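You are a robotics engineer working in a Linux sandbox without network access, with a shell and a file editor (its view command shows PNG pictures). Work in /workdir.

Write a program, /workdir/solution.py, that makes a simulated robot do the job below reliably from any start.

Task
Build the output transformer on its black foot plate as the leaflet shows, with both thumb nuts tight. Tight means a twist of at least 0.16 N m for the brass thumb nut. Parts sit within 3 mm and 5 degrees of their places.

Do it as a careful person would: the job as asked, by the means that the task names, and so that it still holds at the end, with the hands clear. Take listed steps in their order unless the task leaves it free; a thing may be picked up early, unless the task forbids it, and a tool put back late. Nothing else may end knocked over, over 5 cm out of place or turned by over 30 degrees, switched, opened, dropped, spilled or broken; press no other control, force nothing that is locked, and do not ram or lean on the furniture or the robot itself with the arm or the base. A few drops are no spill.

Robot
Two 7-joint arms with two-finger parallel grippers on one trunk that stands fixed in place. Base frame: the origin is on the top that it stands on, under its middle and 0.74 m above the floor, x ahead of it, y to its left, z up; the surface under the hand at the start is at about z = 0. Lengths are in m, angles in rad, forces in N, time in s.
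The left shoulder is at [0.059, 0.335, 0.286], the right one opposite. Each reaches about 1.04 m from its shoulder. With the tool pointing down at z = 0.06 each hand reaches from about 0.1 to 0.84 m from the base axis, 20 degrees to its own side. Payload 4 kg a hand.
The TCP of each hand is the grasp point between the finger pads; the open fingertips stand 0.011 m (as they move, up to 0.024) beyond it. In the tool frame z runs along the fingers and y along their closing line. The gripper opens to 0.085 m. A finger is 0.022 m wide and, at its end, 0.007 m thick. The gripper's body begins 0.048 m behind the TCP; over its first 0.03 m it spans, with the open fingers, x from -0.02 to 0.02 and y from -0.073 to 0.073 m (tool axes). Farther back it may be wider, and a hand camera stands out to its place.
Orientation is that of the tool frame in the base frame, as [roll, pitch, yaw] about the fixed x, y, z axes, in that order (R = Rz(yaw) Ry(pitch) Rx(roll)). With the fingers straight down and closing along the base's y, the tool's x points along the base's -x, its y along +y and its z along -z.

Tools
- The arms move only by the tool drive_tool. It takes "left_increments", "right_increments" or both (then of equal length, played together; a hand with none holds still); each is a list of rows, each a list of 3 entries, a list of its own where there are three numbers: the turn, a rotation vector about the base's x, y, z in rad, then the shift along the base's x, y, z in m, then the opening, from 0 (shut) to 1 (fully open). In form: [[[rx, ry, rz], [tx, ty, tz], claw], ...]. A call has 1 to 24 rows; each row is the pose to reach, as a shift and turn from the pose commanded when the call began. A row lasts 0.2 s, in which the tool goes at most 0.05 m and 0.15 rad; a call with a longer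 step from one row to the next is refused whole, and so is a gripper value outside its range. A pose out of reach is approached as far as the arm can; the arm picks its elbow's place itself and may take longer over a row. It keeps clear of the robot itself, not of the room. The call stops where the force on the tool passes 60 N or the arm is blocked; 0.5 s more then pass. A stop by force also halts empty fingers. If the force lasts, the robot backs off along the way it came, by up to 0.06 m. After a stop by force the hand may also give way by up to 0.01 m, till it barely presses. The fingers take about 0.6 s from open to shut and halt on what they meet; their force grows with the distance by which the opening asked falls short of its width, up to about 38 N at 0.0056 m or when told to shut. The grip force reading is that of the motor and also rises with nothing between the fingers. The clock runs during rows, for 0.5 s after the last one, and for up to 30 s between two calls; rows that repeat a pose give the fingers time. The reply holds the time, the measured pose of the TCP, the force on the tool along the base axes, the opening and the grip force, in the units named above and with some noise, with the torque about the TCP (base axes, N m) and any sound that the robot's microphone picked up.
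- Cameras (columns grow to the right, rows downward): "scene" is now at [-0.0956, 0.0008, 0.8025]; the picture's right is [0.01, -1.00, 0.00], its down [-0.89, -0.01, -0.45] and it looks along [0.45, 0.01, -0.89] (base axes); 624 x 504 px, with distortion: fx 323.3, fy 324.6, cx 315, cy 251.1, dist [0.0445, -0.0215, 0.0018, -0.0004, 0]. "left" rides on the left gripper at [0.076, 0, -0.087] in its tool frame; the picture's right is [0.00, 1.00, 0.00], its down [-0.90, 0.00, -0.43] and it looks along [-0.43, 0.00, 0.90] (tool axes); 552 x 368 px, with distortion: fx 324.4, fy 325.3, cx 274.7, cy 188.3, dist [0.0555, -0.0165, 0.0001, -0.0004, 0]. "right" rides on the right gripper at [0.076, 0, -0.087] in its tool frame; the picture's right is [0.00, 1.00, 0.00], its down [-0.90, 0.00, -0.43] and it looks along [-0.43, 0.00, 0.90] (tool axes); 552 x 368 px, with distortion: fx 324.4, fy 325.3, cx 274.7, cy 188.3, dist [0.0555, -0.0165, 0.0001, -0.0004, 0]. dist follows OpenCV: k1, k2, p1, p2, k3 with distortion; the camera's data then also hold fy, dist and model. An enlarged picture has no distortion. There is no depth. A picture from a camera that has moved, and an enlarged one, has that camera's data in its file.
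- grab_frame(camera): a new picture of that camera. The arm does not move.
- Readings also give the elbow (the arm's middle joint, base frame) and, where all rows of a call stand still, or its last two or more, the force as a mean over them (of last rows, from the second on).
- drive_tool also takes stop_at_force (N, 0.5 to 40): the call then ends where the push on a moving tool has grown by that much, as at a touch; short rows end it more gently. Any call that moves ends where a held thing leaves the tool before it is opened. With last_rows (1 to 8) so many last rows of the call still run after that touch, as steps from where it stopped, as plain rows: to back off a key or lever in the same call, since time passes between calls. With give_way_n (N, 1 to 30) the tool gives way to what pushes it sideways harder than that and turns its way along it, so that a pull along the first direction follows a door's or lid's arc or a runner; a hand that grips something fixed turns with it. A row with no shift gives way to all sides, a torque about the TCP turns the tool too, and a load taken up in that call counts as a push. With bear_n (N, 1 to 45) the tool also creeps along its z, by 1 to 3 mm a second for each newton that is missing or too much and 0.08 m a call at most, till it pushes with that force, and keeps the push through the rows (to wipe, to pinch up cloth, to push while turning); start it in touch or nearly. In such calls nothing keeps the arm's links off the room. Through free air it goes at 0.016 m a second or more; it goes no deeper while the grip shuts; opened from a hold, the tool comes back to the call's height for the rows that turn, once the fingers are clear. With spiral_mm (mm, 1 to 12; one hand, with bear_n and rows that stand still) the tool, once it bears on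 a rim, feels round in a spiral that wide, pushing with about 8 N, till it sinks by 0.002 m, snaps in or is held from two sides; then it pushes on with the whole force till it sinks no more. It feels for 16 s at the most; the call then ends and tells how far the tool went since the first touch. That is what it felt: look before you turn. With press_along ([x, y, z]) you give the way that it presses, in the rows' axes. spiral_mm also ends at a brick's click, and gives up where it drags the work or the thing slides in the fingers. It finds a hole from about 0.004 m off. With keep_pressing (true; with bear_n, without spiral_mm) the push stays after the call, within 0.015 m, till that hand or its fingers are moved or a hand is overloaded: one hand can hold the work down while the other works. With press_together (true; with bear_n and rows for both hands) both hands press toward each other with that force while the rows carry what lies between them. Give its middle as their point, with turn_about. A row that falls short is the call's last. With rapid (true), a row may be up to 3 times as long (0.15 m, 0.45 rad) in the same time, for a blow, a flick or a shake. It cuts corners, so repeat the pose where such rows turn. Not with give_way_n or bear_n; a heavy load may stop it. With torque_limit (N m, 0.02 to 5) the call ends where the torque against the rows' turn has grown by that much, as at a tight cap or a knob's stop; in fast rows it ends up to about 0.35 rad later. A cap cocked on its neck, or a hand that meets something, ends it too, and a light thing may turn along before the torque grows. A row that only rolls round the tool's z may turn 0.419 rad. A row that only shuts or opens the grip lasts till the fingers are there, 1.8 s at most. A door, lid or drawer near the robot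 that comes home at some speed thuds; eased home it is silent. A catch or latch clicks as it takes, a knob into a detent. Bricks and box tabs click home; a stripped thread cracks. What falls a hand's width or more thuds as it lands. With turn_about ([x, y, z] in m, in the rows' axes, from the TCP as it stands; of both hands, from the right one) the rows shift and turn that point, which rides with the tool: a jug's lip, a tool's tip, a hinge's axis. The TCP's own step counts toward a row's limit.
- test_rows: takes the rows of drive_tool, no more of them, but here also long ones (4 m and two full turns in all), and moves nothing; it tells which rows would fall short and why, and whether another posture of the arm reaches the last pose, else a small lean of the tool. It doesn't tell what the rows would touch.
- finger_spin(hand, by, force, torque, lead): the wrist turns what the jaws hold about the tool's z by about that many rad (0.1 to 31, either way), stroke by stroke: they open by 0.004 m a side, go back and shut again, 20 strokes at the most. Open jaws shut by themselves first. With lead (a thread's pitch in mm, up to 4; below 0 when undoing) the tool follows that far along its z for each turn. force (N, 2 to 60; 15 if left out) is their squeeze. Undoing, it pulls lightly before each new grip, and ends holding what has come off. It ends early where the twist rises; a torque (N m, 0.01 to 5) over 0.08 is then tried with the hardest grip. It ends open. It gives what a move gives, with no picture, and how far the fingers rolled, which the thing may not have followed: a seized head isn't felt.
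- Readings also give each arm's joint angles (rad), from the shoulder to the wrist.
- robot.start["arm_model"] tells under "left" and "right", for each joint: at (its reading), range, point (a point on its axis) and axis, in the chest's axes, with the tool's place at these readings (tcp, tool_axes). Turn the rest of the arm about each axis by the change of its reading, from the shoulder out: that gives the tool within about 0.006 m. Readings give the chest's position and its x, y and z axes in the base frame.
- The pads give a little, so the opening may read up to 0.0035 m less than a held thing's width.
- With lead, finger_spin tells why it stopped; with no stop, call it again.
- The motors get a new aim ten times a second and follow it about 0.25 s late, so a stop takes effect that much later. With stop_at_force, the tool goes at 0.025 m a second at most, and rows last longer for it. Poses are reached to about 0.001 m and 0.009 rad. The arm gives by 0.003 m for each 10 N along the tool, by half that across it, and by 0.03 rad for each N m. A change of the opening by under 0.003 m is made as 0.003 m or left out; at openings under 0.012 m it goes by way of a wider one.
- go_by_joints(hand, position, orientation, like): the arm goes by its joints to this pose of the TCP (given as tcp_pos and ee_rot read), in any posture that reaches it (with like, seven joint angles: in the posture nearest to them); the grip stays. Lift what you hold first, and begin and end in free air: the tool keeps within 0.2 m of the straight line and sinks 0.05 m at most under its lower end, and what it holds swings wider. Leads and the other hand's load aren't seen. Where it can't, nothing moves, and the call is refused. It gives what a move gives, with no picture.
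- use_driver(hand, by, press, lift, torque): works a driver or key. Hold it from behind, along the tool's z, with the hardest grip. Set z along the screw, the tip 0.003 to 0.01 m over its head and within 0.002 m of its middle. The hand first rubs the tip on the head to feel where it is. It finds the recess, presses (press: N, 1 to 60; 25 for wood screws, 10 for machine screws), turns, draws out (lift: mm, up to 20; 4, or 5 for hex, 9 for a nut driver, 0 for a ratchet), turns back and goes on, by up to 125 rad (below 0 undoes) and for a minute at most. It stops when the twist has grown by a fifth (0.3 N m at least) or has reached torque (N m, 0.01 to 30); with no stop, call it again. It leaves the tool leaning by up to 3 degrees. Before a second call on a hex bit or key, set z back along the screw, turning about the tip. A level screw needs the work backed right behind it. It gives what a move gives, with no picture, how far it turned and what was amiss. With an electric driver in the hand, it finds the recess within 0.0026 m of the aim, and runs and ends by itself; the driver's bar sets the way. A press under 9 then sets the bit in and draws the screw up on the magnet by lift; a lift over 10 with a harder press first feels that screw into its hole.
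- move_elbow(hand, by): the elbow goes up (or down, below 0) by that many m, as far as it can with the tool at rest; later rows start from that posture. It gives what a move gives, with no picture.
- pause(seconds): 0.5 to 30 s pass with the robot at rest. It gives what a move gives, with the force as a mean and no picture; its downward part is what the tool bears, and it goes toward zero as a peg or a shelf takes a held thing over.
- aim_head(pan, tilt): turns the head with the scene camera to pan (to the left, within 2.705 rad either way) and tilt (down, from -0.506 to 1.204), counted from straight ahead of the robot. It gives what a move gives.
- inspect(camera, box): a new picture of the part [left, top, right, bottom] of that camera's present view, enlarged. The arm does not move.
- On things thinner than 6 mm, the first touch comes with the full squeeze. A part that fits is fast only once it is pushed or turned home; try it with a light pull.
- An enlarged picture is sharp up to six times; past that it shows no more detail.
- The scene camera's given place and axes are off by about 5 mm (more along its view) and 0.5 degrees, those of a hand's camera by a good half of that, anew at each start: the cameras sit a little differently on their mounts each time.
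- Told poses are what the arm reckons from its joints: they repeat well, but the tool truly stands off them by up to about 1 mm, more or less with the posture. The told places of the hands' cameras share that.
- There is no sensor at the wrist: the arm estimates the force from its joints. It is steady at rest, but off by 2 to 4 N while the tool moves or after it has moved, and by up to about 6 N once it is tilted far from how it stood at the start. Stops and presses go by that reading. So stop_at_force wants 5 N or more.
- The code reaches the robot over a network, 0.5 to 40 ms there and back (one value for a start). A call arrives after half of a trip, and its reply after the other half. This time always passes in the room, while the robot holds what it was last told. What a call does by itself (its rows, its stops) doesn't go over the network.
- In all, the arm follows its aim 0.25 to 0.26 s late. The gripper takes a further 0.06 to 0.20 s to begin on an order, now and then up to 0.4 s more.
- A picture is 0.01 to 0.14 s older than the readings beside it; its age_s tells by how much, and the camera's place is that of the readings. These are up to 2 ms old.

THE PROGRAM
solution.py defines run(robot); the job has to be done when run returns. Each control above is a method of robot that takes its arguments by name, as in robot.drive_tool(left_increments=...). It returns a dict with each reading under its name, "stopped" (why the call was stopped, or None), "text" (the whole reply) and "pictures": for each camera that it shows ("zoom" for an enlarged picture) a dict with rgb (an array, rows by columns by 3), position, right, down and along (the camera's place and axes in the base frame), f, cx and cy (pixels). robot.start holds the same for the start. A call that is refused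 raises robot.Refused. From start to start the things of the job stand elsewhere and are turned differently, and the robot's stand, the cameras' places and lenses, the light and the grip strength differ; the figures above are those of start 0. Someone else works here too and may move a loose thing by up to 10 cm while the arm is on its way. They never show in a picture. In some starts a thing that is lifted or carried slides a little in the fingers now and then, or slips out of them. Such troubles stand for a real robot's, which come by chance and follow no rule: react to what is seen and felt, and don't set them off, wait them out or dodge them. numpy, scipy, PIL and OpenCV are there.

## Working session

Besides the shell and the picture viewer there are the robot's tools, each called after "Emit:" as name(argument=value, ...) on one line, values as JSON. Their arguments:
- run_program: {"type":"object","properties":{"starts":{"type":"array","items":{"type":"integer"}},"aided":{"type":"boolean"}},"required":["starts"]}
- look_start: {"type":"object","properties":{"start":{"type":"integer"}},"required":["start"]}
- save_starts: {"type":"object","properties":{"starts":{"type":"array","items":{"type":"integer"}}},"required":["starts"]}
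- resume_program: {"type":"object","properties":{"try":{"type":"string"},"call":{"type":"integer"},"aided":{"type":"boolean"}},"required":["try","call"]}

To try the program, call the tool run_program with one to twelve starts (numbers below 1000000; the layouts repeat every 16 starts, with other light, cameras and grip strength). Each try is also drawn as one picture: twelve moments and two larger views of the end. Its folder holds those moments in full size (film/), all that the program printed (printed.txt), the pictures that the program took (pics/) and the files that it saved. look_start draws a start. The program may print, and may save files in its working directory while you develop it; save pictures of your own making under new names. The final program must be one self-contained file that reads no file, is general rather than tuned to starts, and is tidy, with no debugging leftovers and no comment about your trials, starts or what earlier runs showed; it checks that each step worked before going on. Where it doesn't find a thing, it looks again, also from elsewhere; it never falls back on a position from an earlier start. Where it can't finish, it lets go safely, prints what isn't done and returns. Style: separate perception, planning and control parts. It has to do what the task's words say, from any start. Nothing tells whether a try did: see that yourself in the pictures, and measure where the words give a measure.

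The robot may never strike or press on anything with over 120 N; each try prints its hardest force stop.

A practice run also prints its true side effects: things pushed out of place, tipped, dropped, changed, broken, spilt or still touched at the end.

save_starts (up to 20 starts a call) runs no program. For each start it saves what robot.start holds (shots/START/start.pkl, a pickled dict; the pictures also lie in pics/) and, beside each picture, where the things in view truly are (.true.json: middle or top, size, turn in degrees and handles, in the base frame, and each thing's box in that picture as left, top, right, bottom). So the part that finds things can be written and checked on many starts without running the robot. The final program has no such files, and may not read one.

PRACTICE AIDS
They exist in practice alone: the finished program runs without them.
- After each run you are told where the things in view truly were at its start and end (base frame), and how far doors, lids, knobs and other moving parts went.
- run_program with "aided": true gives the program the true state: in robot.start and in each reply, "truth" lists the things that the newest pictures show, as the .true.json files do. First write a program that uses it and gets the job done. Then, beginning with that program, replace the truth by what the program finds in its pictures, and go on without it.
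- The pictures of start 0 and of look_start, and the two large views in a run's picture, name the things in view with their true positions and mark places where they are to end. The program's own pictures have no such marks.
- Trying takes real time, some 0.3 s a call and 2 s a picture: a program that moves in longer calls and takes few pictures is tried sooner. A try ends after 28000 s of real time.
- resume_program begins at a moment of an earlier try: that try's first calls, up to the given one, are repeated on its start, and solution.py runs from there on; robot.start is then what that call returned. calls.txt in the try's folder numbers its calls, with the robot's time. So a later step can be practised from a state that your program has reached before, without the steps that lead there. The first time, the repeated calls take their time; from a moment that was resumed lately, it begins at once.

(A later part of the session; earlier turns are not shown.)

```bash
cd /workdir && cat src/10_geometry.py src/20_models.py
```

```text
import collections
import contextlib
import copy
import functools
import itertools
import math
import re

import cv2
import numpy as np
from scipy.optimize import least_squares
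from scipy.spatial.transform import Rotation

MM = 0.001
EX, EY, EZ = np.eye(3)
SIDES = (-1, 1)


# ======================================================================================
# Geometry: poses are 4 x 4 matrices, lengths are in metres
# ======================================================================================

def unit(v):
    v = np.asarray(v, float)
    return v / np.maximum(np.linalg.norm(v, axis=-1, keepdims=True), 1e-12)


def norm(v):
    return float(np.linalg.norm(v))


def rot(vector):
    return Rotation.from_rotvec(vector).as_matrix()


def rotvec(matrix):
    return Rotation.from_matrix(matrix[:3, :3]).as_rotvec()


def pose(position=(0, 0, 0), rotation=np.eye(3)):
    T = np.eye(4)
    T[:3, :3], T[:3, 3] = rotation, position
    return T


def turn(vector):
    return pose(rotation=rot(vector))


def inverse(T):
    return pose(-T[:3, :3].T @ T[:3, 3], T[:3, :3].T)


def apply(T, points):
    return np.asarray(points) @ T[:3, :3].T + T[:3, 3]


def shifted(T, shift):
    return pose(T[:3, 3] + shift, T[:3, :3])


def nudged(T, step):
    """T shifted by step[:3] and turned about its own origin by step[3:], in base axes."""
    return pose(T[:3, 3] + step[:3], rot(step[3:]) @ T[:3, :3])


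def difference(A, B):
    """The step with which nudged(B, step) is A."""
    return np.r_[A[:3, 3] - B[:3, 3], rotvec(A[:3, :3] @ B[:3, :3].T)]


def swing(a, b):
    """The smallest rotation that takes the direction a to the direction b."""
    axis = np.cross(unit(a), unit(b))
    return rot(unit(axis) * math.atan2(norm(axis), unit(a) @ unit(b)))


def angle_between(a, b):
    return math.acos(np.clip(unit(a) @ unit(b), -1, 1))


def heading(T):
    return math.atan2(T[1, 0], T[0, 0])


def on_table(T):
    return pose(T[:3, 3] * [1, 1, 0], rot(EZ * heading(T)))


def tilt_of(tool):
    """How far a tool leans from pointing straight down."""
    return angle_between(tool[:3, 2], -EZ)


def grid(*axes):
    return np.stack(np.meshgrid(*axes, indexing="ij"), -1).reshape(-1, len(axes))


class Slab:
    """A box with rounded upright corners, given in mm; a cylinder is its roundest case.

    outlined: whether its edges are looked for in pictures; rims: which of its lower and upper rim are sharp
    """

    def __init__(self, length, width, bottom, top, radius=0.0, x=0.0, y=0.0, outlined=True, rims=SIDES):
        self.centre = np.array([x, y, (bottom + top) / 2]) * MM
        self.half = np.array([length, width, top - bottom]) * MM / 2
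        self.radius = radius * MM
        self.outlined, self.rims = outlined, rims
        self.round = radius * 2 >= max(length, width)

    def side_distance(self, points):
        """Signed distance of the points from the outline, seen along z."""
        a = np.abs(points[..., 0] - self.centre[0]) - self.half[0] + self.radius
        b = np.abs(points[..., 1] - self.centre[1]) - self.half[1] + self.radius
        return np.hypot(np.maximum(a, 0), np.maximum(b, 0)) + np.minimum(np.maximum(a, b), 0) - self.radius

    def distance(self, points):
        """Signed distance of the points from the surface."""
        side, end = self.side_distance(points), np.abs(points[..., 2] - self.centre[2]) - self.half[2]
        return np.hypot(np.maximum(side, 0), np.maximum(end, 0)) + np.minimum(np.maximum(side, end), 0)

    def rim(self, step):
        """Points round the outline at mid height, and the outward normals there."""
        inner = self.half[:2] - self.radius
        points, normals = [], []
        for k in range(4):
            out = np.round([math.cos(k * math.pi / 2), math.sin(k * math.pi / 2)])
            along = np.array([-out[1], out[0]])
            reach = abs(along @ inner)
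            count = int(round(2 * reach / step))
            for s in (np.arange(count) + 0.5) / max(count, 1):
                points.append(out * self.half[:2] + along * reach * (2 * s - 1))
                normals.append(out)
            count = max(6 if self.round else 1, int(round(self.radius * math.pi / 2 / step))) if self.radius else 0
            for s in (np.arange(count) + 0.5) / max(count, 1):
                normal = out * math.cos(s * math.pi / 2) + along * math.sin(s * math.pi / 2)
                points.append((out + along) * inner + normal * self.radius)
                normals.append(normal)
        flat = np.zeros((len(points), 1))
        return np.hstack([points, flat]) + self.centre, np.hstack([normals, flat])

    def heights(self, step):
        count = max(1, int(round(2 * self.half[2] / step)))
        return ((np.arange(count) + 0.5) / count * 2 - 1) * self.half[2]

    def creases(self, step, rims):
        """Points on the edges, each with the normals of the two faces that meet there."""
        points, normals = self.rim(step)
        found = [(points + s * self.half[2] * EZ, normals, np.tile(s * EZ, (len(points), 1))) for s in rims]
        if not self.radius:
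            z = self.heights(step)[:, None]
            for sx, sy in itertools.product(SIDES, repeat=2):
                corner = self.centre + self.half * [sx, sy, 0]
                found.append((corner + z * EZ, np.tile(sx * EX, (len(z), 1)), np.tile(sy * EY, (len(z), 1))))
        return found

    def limbs(self, eye, step):
        """Points on the two lines along which a cylinder turns away from the eye."""
        dx, dy = eye[:2] - self.centre[:2]
        if math.hypot(dx, dy) < 2 * self.radius:
            return np.zeros((0, 3))
        spread = math.acos(self.radius / math.hypot(dx, dy))
        z = self.heights(step)[:, None]
        angles = math.atan2(dy, dx) + np.array([-spread, spread])
        return np.vstack([self.centre + self.radius * np.array([math.cos(a), math.sin(a), 0]) + z * EZ
                          for a in angles])


def cylinder(diameter, bottom, top, **options):
    return Slab(diameter, diameter, bottom, top, diameter / 2, **options)


class Shape:
    """Slabs joined together, less some through holes, with the edges that a camera can see.

    step: the spacing of the points on its edges; grain: the size of a knurl or other detail that is left out
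    """

    def __init__(self, solids, holes=(), step=2.0, grain=0.0):
        self.solids, self.holes, self.step, self.grain = list(solids), list(holes), step * MM, grain * MM
        self.low = np.min([s.centre - s.half for s in self.solids], axis=0)
        self.high = np.max([s.centre + s.half for s in self.solids], axis=0)
        self.corners = grid(*zip(self.low, self.high))
        self.reach = float(np.linalg.norm(self.corners, axis=1).max())
        self.points, self.tangents = self.edges([(s, s.rims) for s in self.solids + self.holes if s.outlined])
        self.skin = self.edges([(s, SIDES) for s in self.solids])[0]

    def inside(self):
        """Points spread through the material, in no order."""
        cells = grid(*[np.linspace(a + 0.9 * MM, b - 0.9 * MM, count) for a, b, count in zip(self.low, self.high, (12, 9, 6))])
        return np.random.default_rng(0).permutation(cells[self.distance(cells) < -0.8 * MM])

    def edges(self, slabs):
        """Points and tangents on those edges of the slabs (each with its rims) that are edges of the whole."""
        drawn = [crease for slab, rims in slabs for crease in slab.creases(self.step, rims)]
        points, first, second = [np.vstack(column) for column in zip(*drawn)] if drawn else np.zeros((3, 0, 3))
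        filled = sum(self.distance(points + 0.1 * MM * (a * first + b * second)) < 0
                     for a, b in itertools.product(SIDES, repeat=2))
        real = filled % 2 == 1
        return points[real], np.cross(first, second)[real]

    def distance(self, points):
        d = self.solids[0].distance(points)
        for solid in self.solids[1:]:
            d = np.minimum(d, solid.distance(points))
        for hole in self.holes:
            d = np.maximum(d, -hole.side_distance(points))
        return d

    def touches(self, points, margin):
        """Whether any of the points is nearer to this shape than the margin."""
        near = points[((points > self.low - margin) & (points < self.high + margin)).all(axis=1)]
        return len(near) > 0 and self.distance(near).min() < margin

    def hides(self, points, eye):
        """Which of the points have this shape between them and the eye (all in its own frame)."""
        rays = eye - points
        rays = np.where(np.abs(rays) < 1e-9, 1e-9, rays)
        length = np.linalg.norm(rays, axis=1)
        hidden = np.zeros(len(points), bool)
        for solid in self.solids:
            a = (solid.centre - solid.half - points) / rays
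            b = (solid.centre + solid.half - points) / rays
            enter = np.maximum(np.minimum(a, b).max(axis=1), 0.3 * MM / length)
            leave = np.minimum(np.maximum(a, b).min(axis=1), 1)
            cut = np.flatnonzero((leave > enter) & ~hidden)
            if len(cut):
                t = enter[cut, None] + (leave - enter)[cut, None] * np.linspace(0.03, 0.97, 9)
                samples = points[cut, None] + t[..., None] * rays[cut, None]
                d = solid.distance(samples)
                for hole in self.holes:
                    d = np.maximum(d, -hole.side_distance(samples))
                hidden[cut] = (d < -0.02 * MM).any(axis=1)
        return hidden

    def edges_seen_from(self, eye):
        points, tangents = [self.points], [self.tangents]
        for solid in self.solids:
            if solid.round and solid.outlined:
                limbs = solid.limbs(eye, self.step)
                limbs = limbs[self.distance(limbs) > -0.05 * MM]
                points.append(limbs)
                tangents.append(np.tile(EZ, (len(limbs), 1)))
        points, tangents = np.vstack(points), np.vstack(tangents)
        seen = ~self.hides(points, eye)
        return points[seen], tangents[seen]


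def collide(first, A, second, B, margin):
    """Whether two shapes at the poses A and B are nearer to each other than the margin."""
    relative = inverse(B) @ A
    if norm(np.maximum(np.maximum(second.low - relative[:3, 3], relative[:3, 3] - second.high), 0)) > first.reach + margin:
        return False
    return (second.touches(apply(relative, first.skin), margin)
            or first.touches(apply(inverse(relative), second.skin), margin))


# ======================================================================================
# Models of the kit, the bench and the hand (slabs and depths in mm)
# ======================================================================================

STUD_X = 58
STUD_TOP = 118
PINS_X = range(-35, 36, 14)
PITCH = 1.0
BOARD_TOP = 9

# The foot plate's frame lies on the table under its middle, x along the line of the studs.
FOOT = Shape(
    [Slab(150, 70, 9, 15)]
    + [Slab(94.8, 5, 15, 20, y=s * 14.9) for s in SIDES] + [Slab(5, 24.8, 15, 20, x=s * 44.9) for s in SIDES]
    + [Slab(126, 13, 9, 15, y=s * 41.5, outlined=False) for s in SIDES]
    + [Slab(13, 46, 9, 15, x=s * 81.5, outlined=False) for s in SIDES]
    + [cylinder(11, 15, 20, x=s * STUD_X, outlined=False) for s in SIDES]
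    + [cylinder(5.85, 20, STUD_TOP - 2, x=s * STUD_X, rims=()) for s in SIDES]
    + [cylinder(3.9, STUD_TOP - 2, STUD_TOP, x=s * STUD_X, rims=(1,)) for s in SIDES], step=2.5)

# The kit board's frame lies on the table under its middle, x to the right and y away from the robot.
BOARD = Shape([Slab(620, 280, 0, BOARD_TOP)], step=8)
BOARD_BULK = Shape([Slab(619, 279, 0, BOARD_TOP - 1.5, outlined=False)], step=100)
FOOT_POCKET = pose([0, -60 * MM, 0])
BEYOND_MAT = Shape([Slab(76, 76, 0, 20, x=-415, y=-110), cylinder(36, 0, 66, x=-415, y=-110),
                    Slab(600, 1200, 0, 135, x=-785), Slab(270, 1200, 0, 45, x=520)], step=20)
WALL = Shape([Slab(400, 3000, 0, 2000, x=860, outlined=False)], step=500)

LEAFLET = Shape([Slab(420, 297, -2, 0, y=148.5), Slab(420, 20, -16, -2, y=10, outlined=False)], step=10)
LEAFLET_LEAN, LEAFLET_FOOT = 1.035, 13 * MM
TABLE = Shape([Slab(3000, 3000, -100, 0, outlined=False)], step=500)
MAST_FOOT = Shape([Slab(140, 52, 0, 110, x=2), cylinder(104, 0, 20)], step=10)
MAST = Shape([*MAST_FOOT.solids, Slab(70, 50, 110, 650, x=-10)], step=10)
ARM_FOOT = Shape([cylinder(94, 0, 290)], step=10)
ARM_BASE = Shape([*ARM_FOOT.solids, cylinder(130, 220, 350)], step=10)

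UPRIGHT, ON_END, ON_SIDE, INVERTED = np.eye(3), rot(EY * math.pi / 2), rot(EX * math.pi / 2), rot(EX * math.pi)

# Colours as log(red / green), log(green / blue) and how far they may stray with the light.
GREY, RED, YELLOW, BROWN = (0.03, 0.1, 0.27), (0.95, 0.15, 0.45), (0.25, 1.1, 0.5), (0.55, 0.5, 0.25)


class Kind:
    """A sort of part. Its frame lies in its middle, x along its length and z up as it is built in.

    closings: the axes along which the jaws can close on it
    depths:   the most and the least that the fingertips may reach past its middle
    rests:    the ways it can lie, each with the number of quarter turns that then stand it upright
    lean:     how far the tool may lean while it is built in
    thin:     whether, lying flat, it has to be taken with the fingertips on the surface
    clarity:  the share of its edges that a good picture shows
    """

    def __init__(self, name, colour, shape, closings, depths, rests,
                 lean=0.3, two_faced=True, turned=False, thin=False, clarity=0.9):
        self.name, self.colour, self.shape, self.closings, self.rests = name, colour, shape, closings, rests
        self.depths = np.linspace(*depths, min(7, 1 + round((depths[0] - depths[1]) / 1.5))) * MM
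        self.lean, self.turned, self.thin, self.clarity = lean, turned, thin, clarity
        self.size = shape.high - shape.low
        spins = [rot(EZ * a) for a in np.radians(np.arange(0, 360, 15 if turned else 180))]
        faces = [UPRIGHT, INVERTED] if two_faced else [UPRIGHT]
        self.symmetries = [pose(rotation=spin @ face) for face in faces for spin in spins]

    def turns_left(self, T):
        """How many quarter turns a part that lies like this is from upright."""
        ups = np.array([S[:3, :3].T @ T[2, :3] for S in self.symmetries])
        return max(self.rests, key=lambda rest: (ups @ rest[0][2]).max())[1]

    def nearest(self, T, other):
        """Of the poses that look the same as T, the one most like another."""
        alike = max((T @ S for S in self.symmetries), key=lambda P: np.trace(P[:3, :3].T @ other[:3, :3]))
        return pose(T[:3, 3], swing(other[:3, 2], alike[:3, 2]) @ other[:3, :3]) if self.turned else alike

    def height(self, rotation):
        """How high its middle lies over a level surface."""
        return float(-(self.shape.skin @ rotation[2]).min())


BOBBIN = Shape([Slab(54, 48, 4, 5.5, 5), Slab(52, 46, -4, 4, 5, outlined=False), Slab(54, 48, -5.5, -4, 5)],
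               [Slab(29.2, 25.2, -5.5, 5.5)])
STUD_HOLES = [cylinder(6.9, -2, 2, x=s * STUD_X) for s in SIDES]

CORE = Kind("core", GREY,
            Shape([Slab(84, 24, -28, -14), Slab(28, 24, -14, 28)] + [Slab(14, 24, -14, 28, x=s * 35) for s in SIDES]),
            (EY, EZ), (4, -14), [(UPRIGHT, 0), (ON_END, 1), (ON_SIDE, 2), (INVERTED, 2)], two_faced=False)
WASHER = Kind("washer", GREY, Shape([Slab(54, 48, -1, 1, 5)], [Slab(29.2, 25.2, -1, 1)]),
              (EY, EX), (5, -0.6), [(UPRIGHT, 0)], thin=True, clarity=0.84)
RED_COIL, YELLOW_COIL = (Kind(name, colour, BOBBIN, (EY, EX), (4, -2), [(UPRIGHT, 0), (ON_END, 1), (ON_SIDE, 1)], clarity=0.75)
                         for name, colour in (("red coil", RED), ("yellow coil", YELLOW)))
BAR = Kind("core bar", GREY, Shape([Slab(84, 24, -7, 7)]), (EY, EZ), (5, -4), [(UPRIGHT, 0), (ON_END, 1), (ON_SIDE, 2)])
CLAMP = Kind("clamp", GREY,
             Shape([Slab(140, 34, -2, 2, 3)] + [Slab(80, 3.5, -8, -2, y=s * 15, outlined=False) for s in SIDES], STUD_HOLES, 2.5),
             (EY,), (6.5, 2), [(UPRIGHT, 0)], two_faced=False, clarity=0.85)
SPACER = Kind("spacer", GREY, Shape([cylinder(14, -8, 8)], [cylinder(6.8, -8, 8)], 1.0),
              (EY,), (6, -1.5), [(UPRIGHT, 0), (ON_SIDE, 1)], lean=0.85, turned=True)
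TERMINAL = Kind("terminal board", BROWN,
                Shape([Slab(140, 36, -2, 2, 3)] + [cylinder(5, 2, 8, x=x, outlined=False) for x in PINS_X], STUD_HOLES, 2.5),
                (EY,), (7.5, 0.4), [(UPRIGHT, 0)], two_faced=False, thin=True)
NUT = Kind("thumb nut", YELLOW, Shape([cylinder(23.2, -3, 7), cylinder(12, -7, -3)], [cylinder(6.5, -7, 7)], 1.2, 0.45),
           (EY,), (-1, -2.5), [(UPRIGHT, 0), (ON_SIDE, 1), (INVERTED, 2)],
           lean=0.05, two_faced=False, turned=True, clarity=0.8)

# The wooden stands on the kit board: what each is for, its shape and its place.
STANDS = ([(WASHER, Shape([Slab(50, 34, BOARD_TOP, 23)]), pose([0.262, y, 0])) for y in (-0.085, 0, 0.085)]
          + [(kind, Shape([Slab(90, 18, BOARD_TOP, 23)]), pose([x, 0.075, 0])) for kind, x in ((CLAMP, -0.09), (TERMINAL, 0.09))])


class Step:
    """A step of the leaflet: the part, its middle over the foot plate, and the top of what it is slid on to."""

    def __init__(self, kind, height, guide_top, x=0):
        self.kind = kind
        self.seat = pose([x * MM, 0, height * MM])
        self.travel = max(0.0, (guide_top - height) * MM - kind.shape.low[2]) if guide_top else 0.0
        self.tolerance = np.array([1.6, 1.0, 3, 50, 50, 25] if kind is BAR else [2.4, 2.4, 3, 70, 70, 70]) / 1000

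    @property
    def landmarks(self):
        """Groups of points to look at when aiming, in the foot plate's frame."""
        if self.kind in (SPACER, NUT):
            return [self.seat[:3, 3] * EX + grid([0], [0], [STUD_TOP - 20, STUD_TOP]) * MM]
        if self.kind in (CLAMP, TERMINAL):
            return [grid([s * STUD_X], [0], [STUD_TOP - 20, STUD_TOP]) * MM for s in SIDES]
        if self.kind is CORE:
            return [grid([-STUD_X, STUD_X], [-25, 25], [15, 20]) * MM]
        if self.kind is BAR:
            return [grid([-STUD_X, STUD_X], [-15, 15], [60, STUD_TOP]) * MM]
        return [grid([-42, 42], [-12, 12], [50, 71]) * MM]

    def admits(self, seat, T):
        """Whether a part at the pose T counts as being in its seat."""
        off = inverse(seat) @ self.kind.nearest(T, seat)
        return bool((np.abs(difference(off, np.eye(4))) < self.tolerance).all())


STEPS = [Step(CORE, 43, 20),
         Step(WASHER, 30.1, 71), Step(RED_COIL, 36.9, 71),
         Step(WASHER, 43.5, 71), Step(YELLOW_COIL, 50.2, 71),
         Step(WASHER, 56.8, 71), Step(RED_COIL, 63.5, 71),
         Step(BAR, 78, None), Step(CLAMP, 87, STUD_TOP),
         *(Step(SPACER, 97, STUD_TOP, s * STUD_X) for s in SIDES),
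         Step(TERMINAL, 107, STUD_TOP),
         *(Step(NUT, 116, STUD_TOP, s * STUD_X) for s in SIDES)]

FULL_OPENING = 0.085
PALM = Shape([Slab(40, 146, -95, -47), cylinder(76, -140, -93), Slab(24, 40, -122, -79, x=-42),
              Slab(37, 32, -116, -79, x=80), Slab(125, 90, -175, -138, 20, x=18)], step=6)


def fingertip(opening):
    """How far the fingertips stand beyond the TCP: they swing on an arc as they close."""
    return (24.6 - 55 * (1 - math.sqrt(1 - ((opening / MM / 2 - 4.5) / 57.15) ** 2))) * MM


@functools.cache
def _fingers(opening_mm):
    half, tip = opening_mm / 2, fingertip(opening_mm * MM) / MM
    slabs = [Slab(22, 7, tip - 37.5, tip, y=s * (half + 3.5)) for s in SIDES]
    slabs += [Slab(15, 6, tip - 38, tip - 6, y=s * (half + 10)) for s in SIDES]
    slabs += [Slab(36, 32, -47, tip - 37.5, y=s * (half + 16)) for s in SIDES]
    return Shape(slabs, step=3)


def fingers(opening):
    return _fingers(round(min(opening, FULL_OPENING) / MM))
```

```bash
cd /workdir && cat src/60_builder.py
```

```text
# ======================================================================================
# Control: handling one part
# ======================================================================================

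TOUCH = 7  # N


@contextlib.contextmanager
def shunning(part, grip):
    """After a setback the part is looked at anew, and another grip is preferred."""
    try:
        yield
    except Setback:
        part.doubtful = True
        part.failed_grips.append(grip)
        raise


class Handler:
    """Takes parts up, keeps track of how they sit in the hand, and puts them down."""

    def __init__(self, pilot, scout):
        self.pilot, self.scout, self.planner, self.world = pilot, scout, pilot.planner, pilot.world

    def take(self, part, seat):
        """Close in on a part, looking at it on the way, and lift it; returns the arm that holds it."""
        views, arm, misses = [], None, 0
        for _ in range(8):
            grip = None if part.doubtful else self.planner.choose_grip(part, seat)
            if grip is None:
                if not self.scout.pin_down(part):
                    raise Setback(f"the {part.kind.name} isn't where it was seen")
                grip, views = self.planner.choose_grip(part, seat), []
            if grip is None:
                raise Setback(f"there is no way to grip the {part.kind.name}")
            views, arm, planned = views if grip.arm is arm else [], grip.arm, part.T
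            near = bool(views)
            with shunning(part, grip):
                self.get_ready(grip, near, misses)
                views = self.scout.sight(arm, part, views[:2])
                tool = part.T @ inverse(planned) @ grip.tool
                if (near and len(views) > 1 and norm(difference(part.T, planned) * [1, 1, 1, 0.04, 0.04, 0.04]) < 4 * MM
                        and self.planner.hand_clear(tool, grip.opening, part, extra=-0.5 * MM)
                        and self.planner.hand_clear(shifted(tool, EZ * 0.4 * MM), grip.width, part, extra=-0.5 * MM)):
                    self.grasp(arm, part, tool, grip)
                    return arm
            misses += not views
            if misses == 2:
                self.scout.forget(part)
                raise Setback(f"the {part.kind.name} isn't where it was seen")
        part.doubtful = True
        raise Setback(f"the {part.kind.name} can't be pinned down")

    def get_ready(self, grip, near, misses):
        """Bring the hand to where it looks at a part: just behind the grip, or else higher up and to one side."""
        arm, ready = grip.arm, backed_off(grip.tool, READY)
        if near:
            if not self.planner.hand_clear(ready, arm.opening):
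                arm.set_jaws(grip.opening)
            self.pilot.approach(arm, ready)
        else:
            self.pilot.travel(arm, self.planner.aside(arm, aloft(ready, FULL_OPENING), math.pi * misses))
            arm.set_jaws(FULL_OPENING)

    def grasp(self, arm, part, tool, grip):
        kind, ready = part.kind, arm.tool
        arm.claw = grip.opening / FULL_OPENING
        arm.move(backed_off(tool, 0.03), 0.08)
        if arm.glide(tool, 0.025, stop_at_force=TOUCH + 2) and norm(difference(tool, arm.tool)[:3]) > 2 * MM:
            arm.glide(ready)
            raise Setback(f"the fingers met something over the {kind.name}")
        if kind.thin and part.T[2, 3] < self.world.ground(part.T[:3, 3]) + 4 * MM:
            arm.set_jaws(grip.width + 4 * MM)
            arm.glide(backed_off(tool, -5 * MM), 0.005, stop_at_force=TOUCH)
        arm.set_jaws(0)
        if not -4 * MM < arm.opening - grip.width < 2 * MM:
            arm.set_jaws(max(grip.opening, arm.opening + RELEASE))
            arm.glide(ready)
            raise Setback(f"the jaws didn't close on the {kind.name}")
        self.world.loose.remove(part)
        part.T = inverse(arm.tool) @ part.T
        part.T[1, 3] = 0
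        arm.load, arm.load_width, part.failed_grips = part, grip.width, []
        arm.move(shifted(arm.tool, EZ * 0.02), 0.05)
        self.pilot.rise(arm)
        self.check_load(arm)

    def check_load(self, arm):
        """Measure how the held part sits in the hand."""
        part = arm.load
        if arm.lost_load:
            raise Setback(f"the {part.kind.name} has slipped out")
        view = arm.look(apply(arm.tool @ part.T, part.shape.corners), 0.008, self.world.blockers())
        fit = find_in_hand(part.kind, part.T, [view.relative_to(arm.tool)])
        if fit.quality < 0.45:
            raise Setback(f"the {part.kind.name} isn't seen in the hand")
        part.T = part.kind.nearest(fit.T, part.T)

    def let_go(self, arm):
        part, arm.load = arm.load, None
        part.T = arm.tool @ part.T
        arm.set_jaws(arm.load_width + RELEASE)
        arm.move(shifted(arm.tool, EZ * 0.02), 0.05)
        self.pilot.rise(arm)

    def lay_down(self, arm, seat):
        """Put the held part on a free spot, as near to upright as the grip allows."""
        part = arm.load
        placing = self.planner.way_station(arm, seat)
        if placing is None:
            raise Setback(f"there is no place to lay the {part.kind.name} down")
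        self.pilot.approach(arm, shifted(placing.T, EZ * 0.04) @ inverse(part.T))
        low = shifted(placing.T, EZ * (placing.drop - 0.5 * MM)) @ inverse(part.T)
        if not arm.glide(shifted(low, EZ * 0.008), 0.025, stop_at_force=TOUCH):
            arm.glide(low, 0.01, stop_at_force=TOUCH)
        self.world.loose.append(part)
        self.let_go(arm)
        part.T = placing.T


# ======================================================================================
# Control: building the transformer
# ======================================================================================

ROUNDS = 12       # the most for one step
HOVER = 2.5 * MM  # over the guide's top, where the aim is checked for the last time
STAGE = 2.5 * MM  # the way down between two checks of the aim

PIN_UNDER_NUT = 8 * MM  # from the tops of the terminal pins to that of a seated nut
NUT_PLAY = 0.6 * MM  # left under each nut until both are down; one nut alone would tip the clamp
RUNNING_TORQUE = 0.25
TIGHT_TORQUE = 0.45  # N m as the arm estimates it, which may be up to 0.2 more than the true twist
LEAST_SLIP = 0.28    # N m: where the fingers slip on a nut at less, that proves nothing


class Fastening:
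    """A thumb nut on its stud, and the hand that turns it. Its gap over the seat is felt with the shut fingers."""

    def __init__(self, pilot, arm, step, seat):
        self.pilot, self.arm, self.step, self.seat, self.nut = pilot, arm, step, seat, arm.load
        self.rotation = swing(arm.tool[:3, 2], -EZ) @ arm.tool[:3, :3]
        self.seated_top, self.gap, self.tight = None, None, False

    def over(self, point, height, opening):
        """The tool's pose with the fingertips at that height over a point."""
        return pose([*point[:2], height + fingertip(opening)], self.rotation)

    def touch_down(self, point, start, lowest):
        """The height at which the shut fingers meet something over a point."""
        arm, above = self.arm, self.over(point, start, 0)
        self.pilot.approach(arm, above)
        if arm.claw:
            arm.set_jaws(0)
        arm.glide(self.over(point, lowest, 0), 0.006, stop_at_force=TOUCH)
        height = arm.tool[2, 3] - fingertip(0)
        arm.move(shifted(arm.tool, EZ * 0.008), 0.05)
        return height

    def measure(self):
        """Feel how far the nut stands over its seat; the pins of the terminal board give the measure."""
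        top = self.seat[2, 3] + NUT.shape.high[2]
        felt = self.touch_down(self.seat[:3, 3], top + 0.006 + (0.008 if self.gap is None else self.gap), top - 0.004)
        if self.seated_top is None:
            pin = apply(self.pilot.world.foot.T, EX * math.copysign(PINS_X[1] * MM, self.step.seat[0, 3]))
            self.seated_top = self.touch_down(pin, felt + 0.008, top - PIN_UNDER_NUT - 0.005) + PIN_UNDER_NUT
        self.gap = felt - self.seated_top
        self.nut.T = shifted(self.seat, EZ * self.gap)
        print("   gap", round(self.gap * 1000, 2), round((self.seated_top - top) * 1000, 2))

    def spin(self, turns, torque):
        """Turn the nut that is between the fingers; returns why that stopped early, if it did, and the angle."""
        arm = self.arm
        arm.load, arm.claw = None, (NUT.size[1] + 2 * RELEASE) / FULL_OPENING
        reply = self.pilot.link.call("finger_spin", hand=arm.side, by=2 * math.pi * turns, force=20, torque=torque, lead=PITCH)
        arm.move(shifted(arm.tool, EZ * 0.018), 0.05)
        print("   spun", round(turns, 1), reply["stopped"], reply["fingers rolled"])
        self.measure()
        return reply["stopped"], reply["fingers rolled"]

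    def turn(self, turns, torque):
        """Put the fingers round the nut and turn it."""
        arm, width = self.arm, NUT.size[1]
        tool = self.over(self.seat[:3, 3], self.seated_top + self.gap - NUT.shape.high[2] - NUT.depths[0], width)
        self.pilot.approach(arm, shifted(tool, EZ * 0.014))
        arm.set_jaws(width + 2 * RELEASE)
        if arm.glide(tool, 0.02, stop_at_force=TOUCH + 2):
            raise Setback("the fingers met something over the thumb nut")
        return self.spin(turns, torque)

    def tighten(self):
        """Turn the nut till it resists; returns whether it was as good as tight before."""
        stopped, rolled = self.turn(2, TIGHT_TORQUE)
        slip = re.search(r"about ([\d.]+) N m", stopped or "")
        self.tight = bool(stopped) and (float(slip[1]) > LEAST_SLIP if slip else "torque asked" in stopped)
        return self.tight and rolled < 4


class Builder:
    """Goes through the steps of the leaflet, going on from what is seen and felt after each setback."""

    def __init__(self, pilot, scout):
        self.pilot, self.scout, self.planner, self.world = pilot, scout, pilot.planner, pilot.world
        self.handler = Handler(pilot, scout)
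        self.done, self.fastenings = set(), []
        self.tries, self.finished = 0, False

    def holder(self):
        return next((arm for arm in self.pilot.arms if arm.load), None)

    def build(self):
        rounds = collections.Counter()
        while not self.finished:
            step = next((step for step in STEPS if step not in self.done), None)
            rounds[step] += 1
            if rounds[step] > ROUNDS:
                raise Setback("too many attempts have failed")
            try:
                self.advance(step) if step else self.fasten()
            except Setback as setback:
                print(f"Setback: {setback}")
                self.recover()

    def recover(self):
        """Draw the hands up, and give a part up as lost if it is no longer between the fingers."""
        for arm in self.pilot.arms:
            if arm.lost_load:
                arm.load = None
            if not arm.parked:
                arm.glide(aloft(arm.tool, arm.opening, arm.load), 0.05)

    def advance(self, step):
        """Take a step's part, unless it is held already, and build it in or lay it down for a better grip."""
        arm = self.holder()
        reference, seat = self.reference(step)
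        seat = reference.T @ seat
        if arm is None:
            part = self.scout.find(step.kind, seat[:3, 3])
            if step.kind is not NUT and step.admits(seat, part.T):
                self.world.loose.remove(part)
                return self.count_as_built(step, part)
            self.tries = 0
            arm = self.handler.take(part, seat)
        self.tries += 1
        if self.tries > 3 or not self.build_in(arm, step, feel=self.tries > 1):
            self.handler.lay_down(arm, seat)

    def count_as_built(self, step, part):
        part.margin = 0.0
        self.world.built.append(part)
        self.done.add(step)

    def reference(self, step):
        """The thing by which a step's part is aimed, and the part's seat relative to it."""
        if step.kind in (WASHER, RED_COIL, YELLOW_COIL):
            return self.world.built[1], inverse(STEPS[0].seat) @ step.seat
        return self.world.foot, step.seat

    def build_in(self, arm, step, feel):
        """Aim the held part at its place, put it there and check it; False if the grip doesn't allow that."""
        part = arm.load
        reference, seat = self.reference(step)
        placing = next(self.planner.placings(arm, arm.joints, part, part.T, arm.load_width, [reference.T @ seat],
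                                             part.kind.lean), None)
        if placing is None or not self.can_spin(part):
            return False
        seat = inverse(reference.T) @ placing.T
        high = aloft(placing.T @ inverse(part.T), arm.opening, part)
        views = self.pilot.look_from_both_sides(arm, high, step.landmarks, 0.012, reference)
        fit = find_known(reference.shape, reference.T, views)
        if fit.quality < 0.4:
            raise Setback(f"the place for the {part.kind.name} isn't seen")
        seat = fit.T @ seat
        self.aim(arm, shifted(seat, EZ * (step.travel + HOVER)))
        if not self.can_spin(part):
            return False
        if step.kind is NUT:
            self.start_nut(arm, step, seat)
        else:
            self.slide_home(arm, step, shifted(seat, EZ * (placing.drop or -1.0 * MM)), feel)
            self.handler.let_go(arm)
            self.check_seat(arm, step, part, seat)
        self.count_as_built(step, part)
        return True

    @staticmethod
    def can_spin(part):
        """A held nut has to lie on the tool's axis, about which it will be turned."""
        return part.kind is not NUT or (abs(part.T[0, 3]) < 1.5 * MM and abs(part.T[2, 2]) > math.cos(0.07))

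    def aim(self, arm, entry):
        """Bring the held part to a pose in stages, measuring each time how it sits in the hand."""
        part, holds = arm.load, []
        self.handler.check_load(arm)
        arm.move(aloft(entry @ inverse(part.T), arm.opening, part))
        arm.move(shifted(entry, EZ * 3 * STAGE) @ inverse(part.T))
        for k, gain in ((2, 1.0), (1, 0.8), (0, 0.6)):
            self.handler.check_load(arm)
            holds = [T for T in holds if norm(difference(T, part.T)[:3]) < 0.7 * MM] + [part.T]
            part.T = nudged(part.T, np.mean([difference(T, part.T) for T in holds], axis=0))
            gain = gain if len(holds) > 1 else 1.0
            step_down = difference(shifted(entry, EZ * k * STAGE) @ inverse(part.T), arm.tool)
            if arm.drive([step_down * [gain, gain, 1, gain, gain, gain]]):
                raise Setback(f"the {part.kind.name} was stopped over its place")
            print("   aim error", difference(shifted(entry, EZ * k * STAGE), arm.tool @ part.T) * 1000)

    def slide_home(self, arm, step, home, feel):
        """Lower the aimed part, slowly on to its guide; feel round for the way in if asked to."""
        part = arm.load
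        home = home @ inverse(part.T)
        entered = shifted(home, EZ * max(0.0, arm.tool[2, 3] - home[2, 3] - HOVER - 0.006))
        arm.glide(entered, 0.008, stop_at_force=TOUCH)
        if feel and step.travel and arm.tool[2, 3] > entered[2, 3] + 2 * MM and not arm.lost_load:
            arm.drive([np.zeros(6)] * 2, bear_n=TOUCH, spiral_mm=2, press_along=[0, 0, -1])
            home[:2, 3] = arm.tool[:2, 3]
        if home[2, 3] + 0.5 * MM < arm.tool[2, 3] < entered[2, 3] + 2 * MM:
            arm.glide(home, 0.02, stop_at_force=TOUCH + 5 * feel)
        if arm.lost_load or arm.tool[2, 3] > home[2, 3] + 3.6 * MM:
            raise Setback(f"the {part.kind.name} doesn't go home")

    def check_seat(self, arm, step, part, seat):
        """See that a part lies where it should; if it is seen elsewhere, it counts as loose again."""
        arm.set_jaws(FULL_OPENING)
        part.T = seat
        views = self.pilot.look_from_both_sides(arm, arm.tool, step.landmarks, 0.012, part)
        fit = find_known(part.shape, seat, views)
        print("   seated", part.kind.name, round(fit.quality, 2), difference(fit.T, part.T) * 1000)
        if merit(part.kind, fit, views[0]) < SURE or not step.travel:
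            other = find_near_seat(part.kind, seat, views)
            fit = other if other is not None and other.quality > fit.quality + 0.08 else fit
        if fit.quality < 0.3:
            raise Setback(f"the {part.kind.name} isn't seen in its place")
        if not step.admits(seat, fit.T):
            part.T = fit.T
            self.world.loose.append(part)
            raise Setback(f"the {part.kind.name} doesn't sit right")
        if step.kind is CORE:
            part.T = fit.T

    def start_nut(self, arm, step, seat):
        """Set the aimed nut on its stud and give it its first turns."""
        arm.glide(shifted(seat, EZ * 0.003) @ inverse(arm.load.T), 0.005, stop_at_force=5)
        if arm.lost_load:
            raise Setback("the thumb nut has slipped out")
        fastening = Fastening(self.pilot, arm, step, seat)
        print("   touch", (arm.tool @ arm.load.T - seat)[:3, 3] * 1000)
        fastening.spin(3.8, RUNNING_TORQUE)
        if fastening.gap < -2.5 * MM:
            raise Setback("the thumb nut hasn't stayed on its stud")
        self.fastenings.append(fastening)

    def check_nut(self, fastening):
        if fastening.gap < -2.5 * MM:
            self.fastenings.remove(fastening)
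            self.world.built.remove(fastening.nut)
            self.done.remove(fastening.step)
            raise Setback("a thumb nut has come off its stud")

    def fasten(self):
        """Run both nuts down, then tighten them by turns until neither gives any more."""
        for fastening in self.fastenings[::-1]:
            for _ in range(5):
                if fastening.gap < NUT_PLAY + 0.6 * MM:
                    break
                fastening.turn(min(3.8, (fastening.gap - NUT_PLAY) / (PITCH * MM)), RUNNING_TORQUE)
                self.check_nut(fastening)
            else:
                raise Setback("a thumb nut doesn't run down")
        for fastening in itertools.islice(itertools.cycle(self.fastenings), 8):
            both_were_tight = all(each.tight for each in self.fastenings)
            if fastening.tighten() and both_were_tight:
                break
        else:
            raise Setback("the thumb nuts don't get tight")
        if any(abs(fastening.gap) > 2.5 * MM for fastening in self.fastenings):
            raise Setback("a thumb nut is tight but not down")
        self.finished = True

    def stand_down(self):
        """Put down whatever is still held and draw both arms back."""
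        self.recover()
        arm = self.holder()
        if arm is not None:
            self.handler.lay_down(arm, self.world.foot.T)
        self.pilot.park_both()

    def undone(self):
        names = [step.kind.name for step in STEPS if step not in self.done]
        return (f"not built in: {', '.join(names)}; " if names else "") + "the thumb nuts aren't known to be tight"


def run(robot):
    pilot = Pilot(robot)
    scout = Scout(pilot)
    builder = Builder(pilot, scout)
    try:
        pilot.unfold()
        scout.find_bench()
        scout.search(pilot.world.missing)
        builder.build()
        print("The transformer is built and both thumb nuts are tight.")
    except Setback as setback:
        print(f"Not finished, as {setback}: {builder.undone()}.")
    try:
        builder.stand_down()
    except Setback as setback:
        print(f"The hands couldn't be drawn clear: {setback}.")
```

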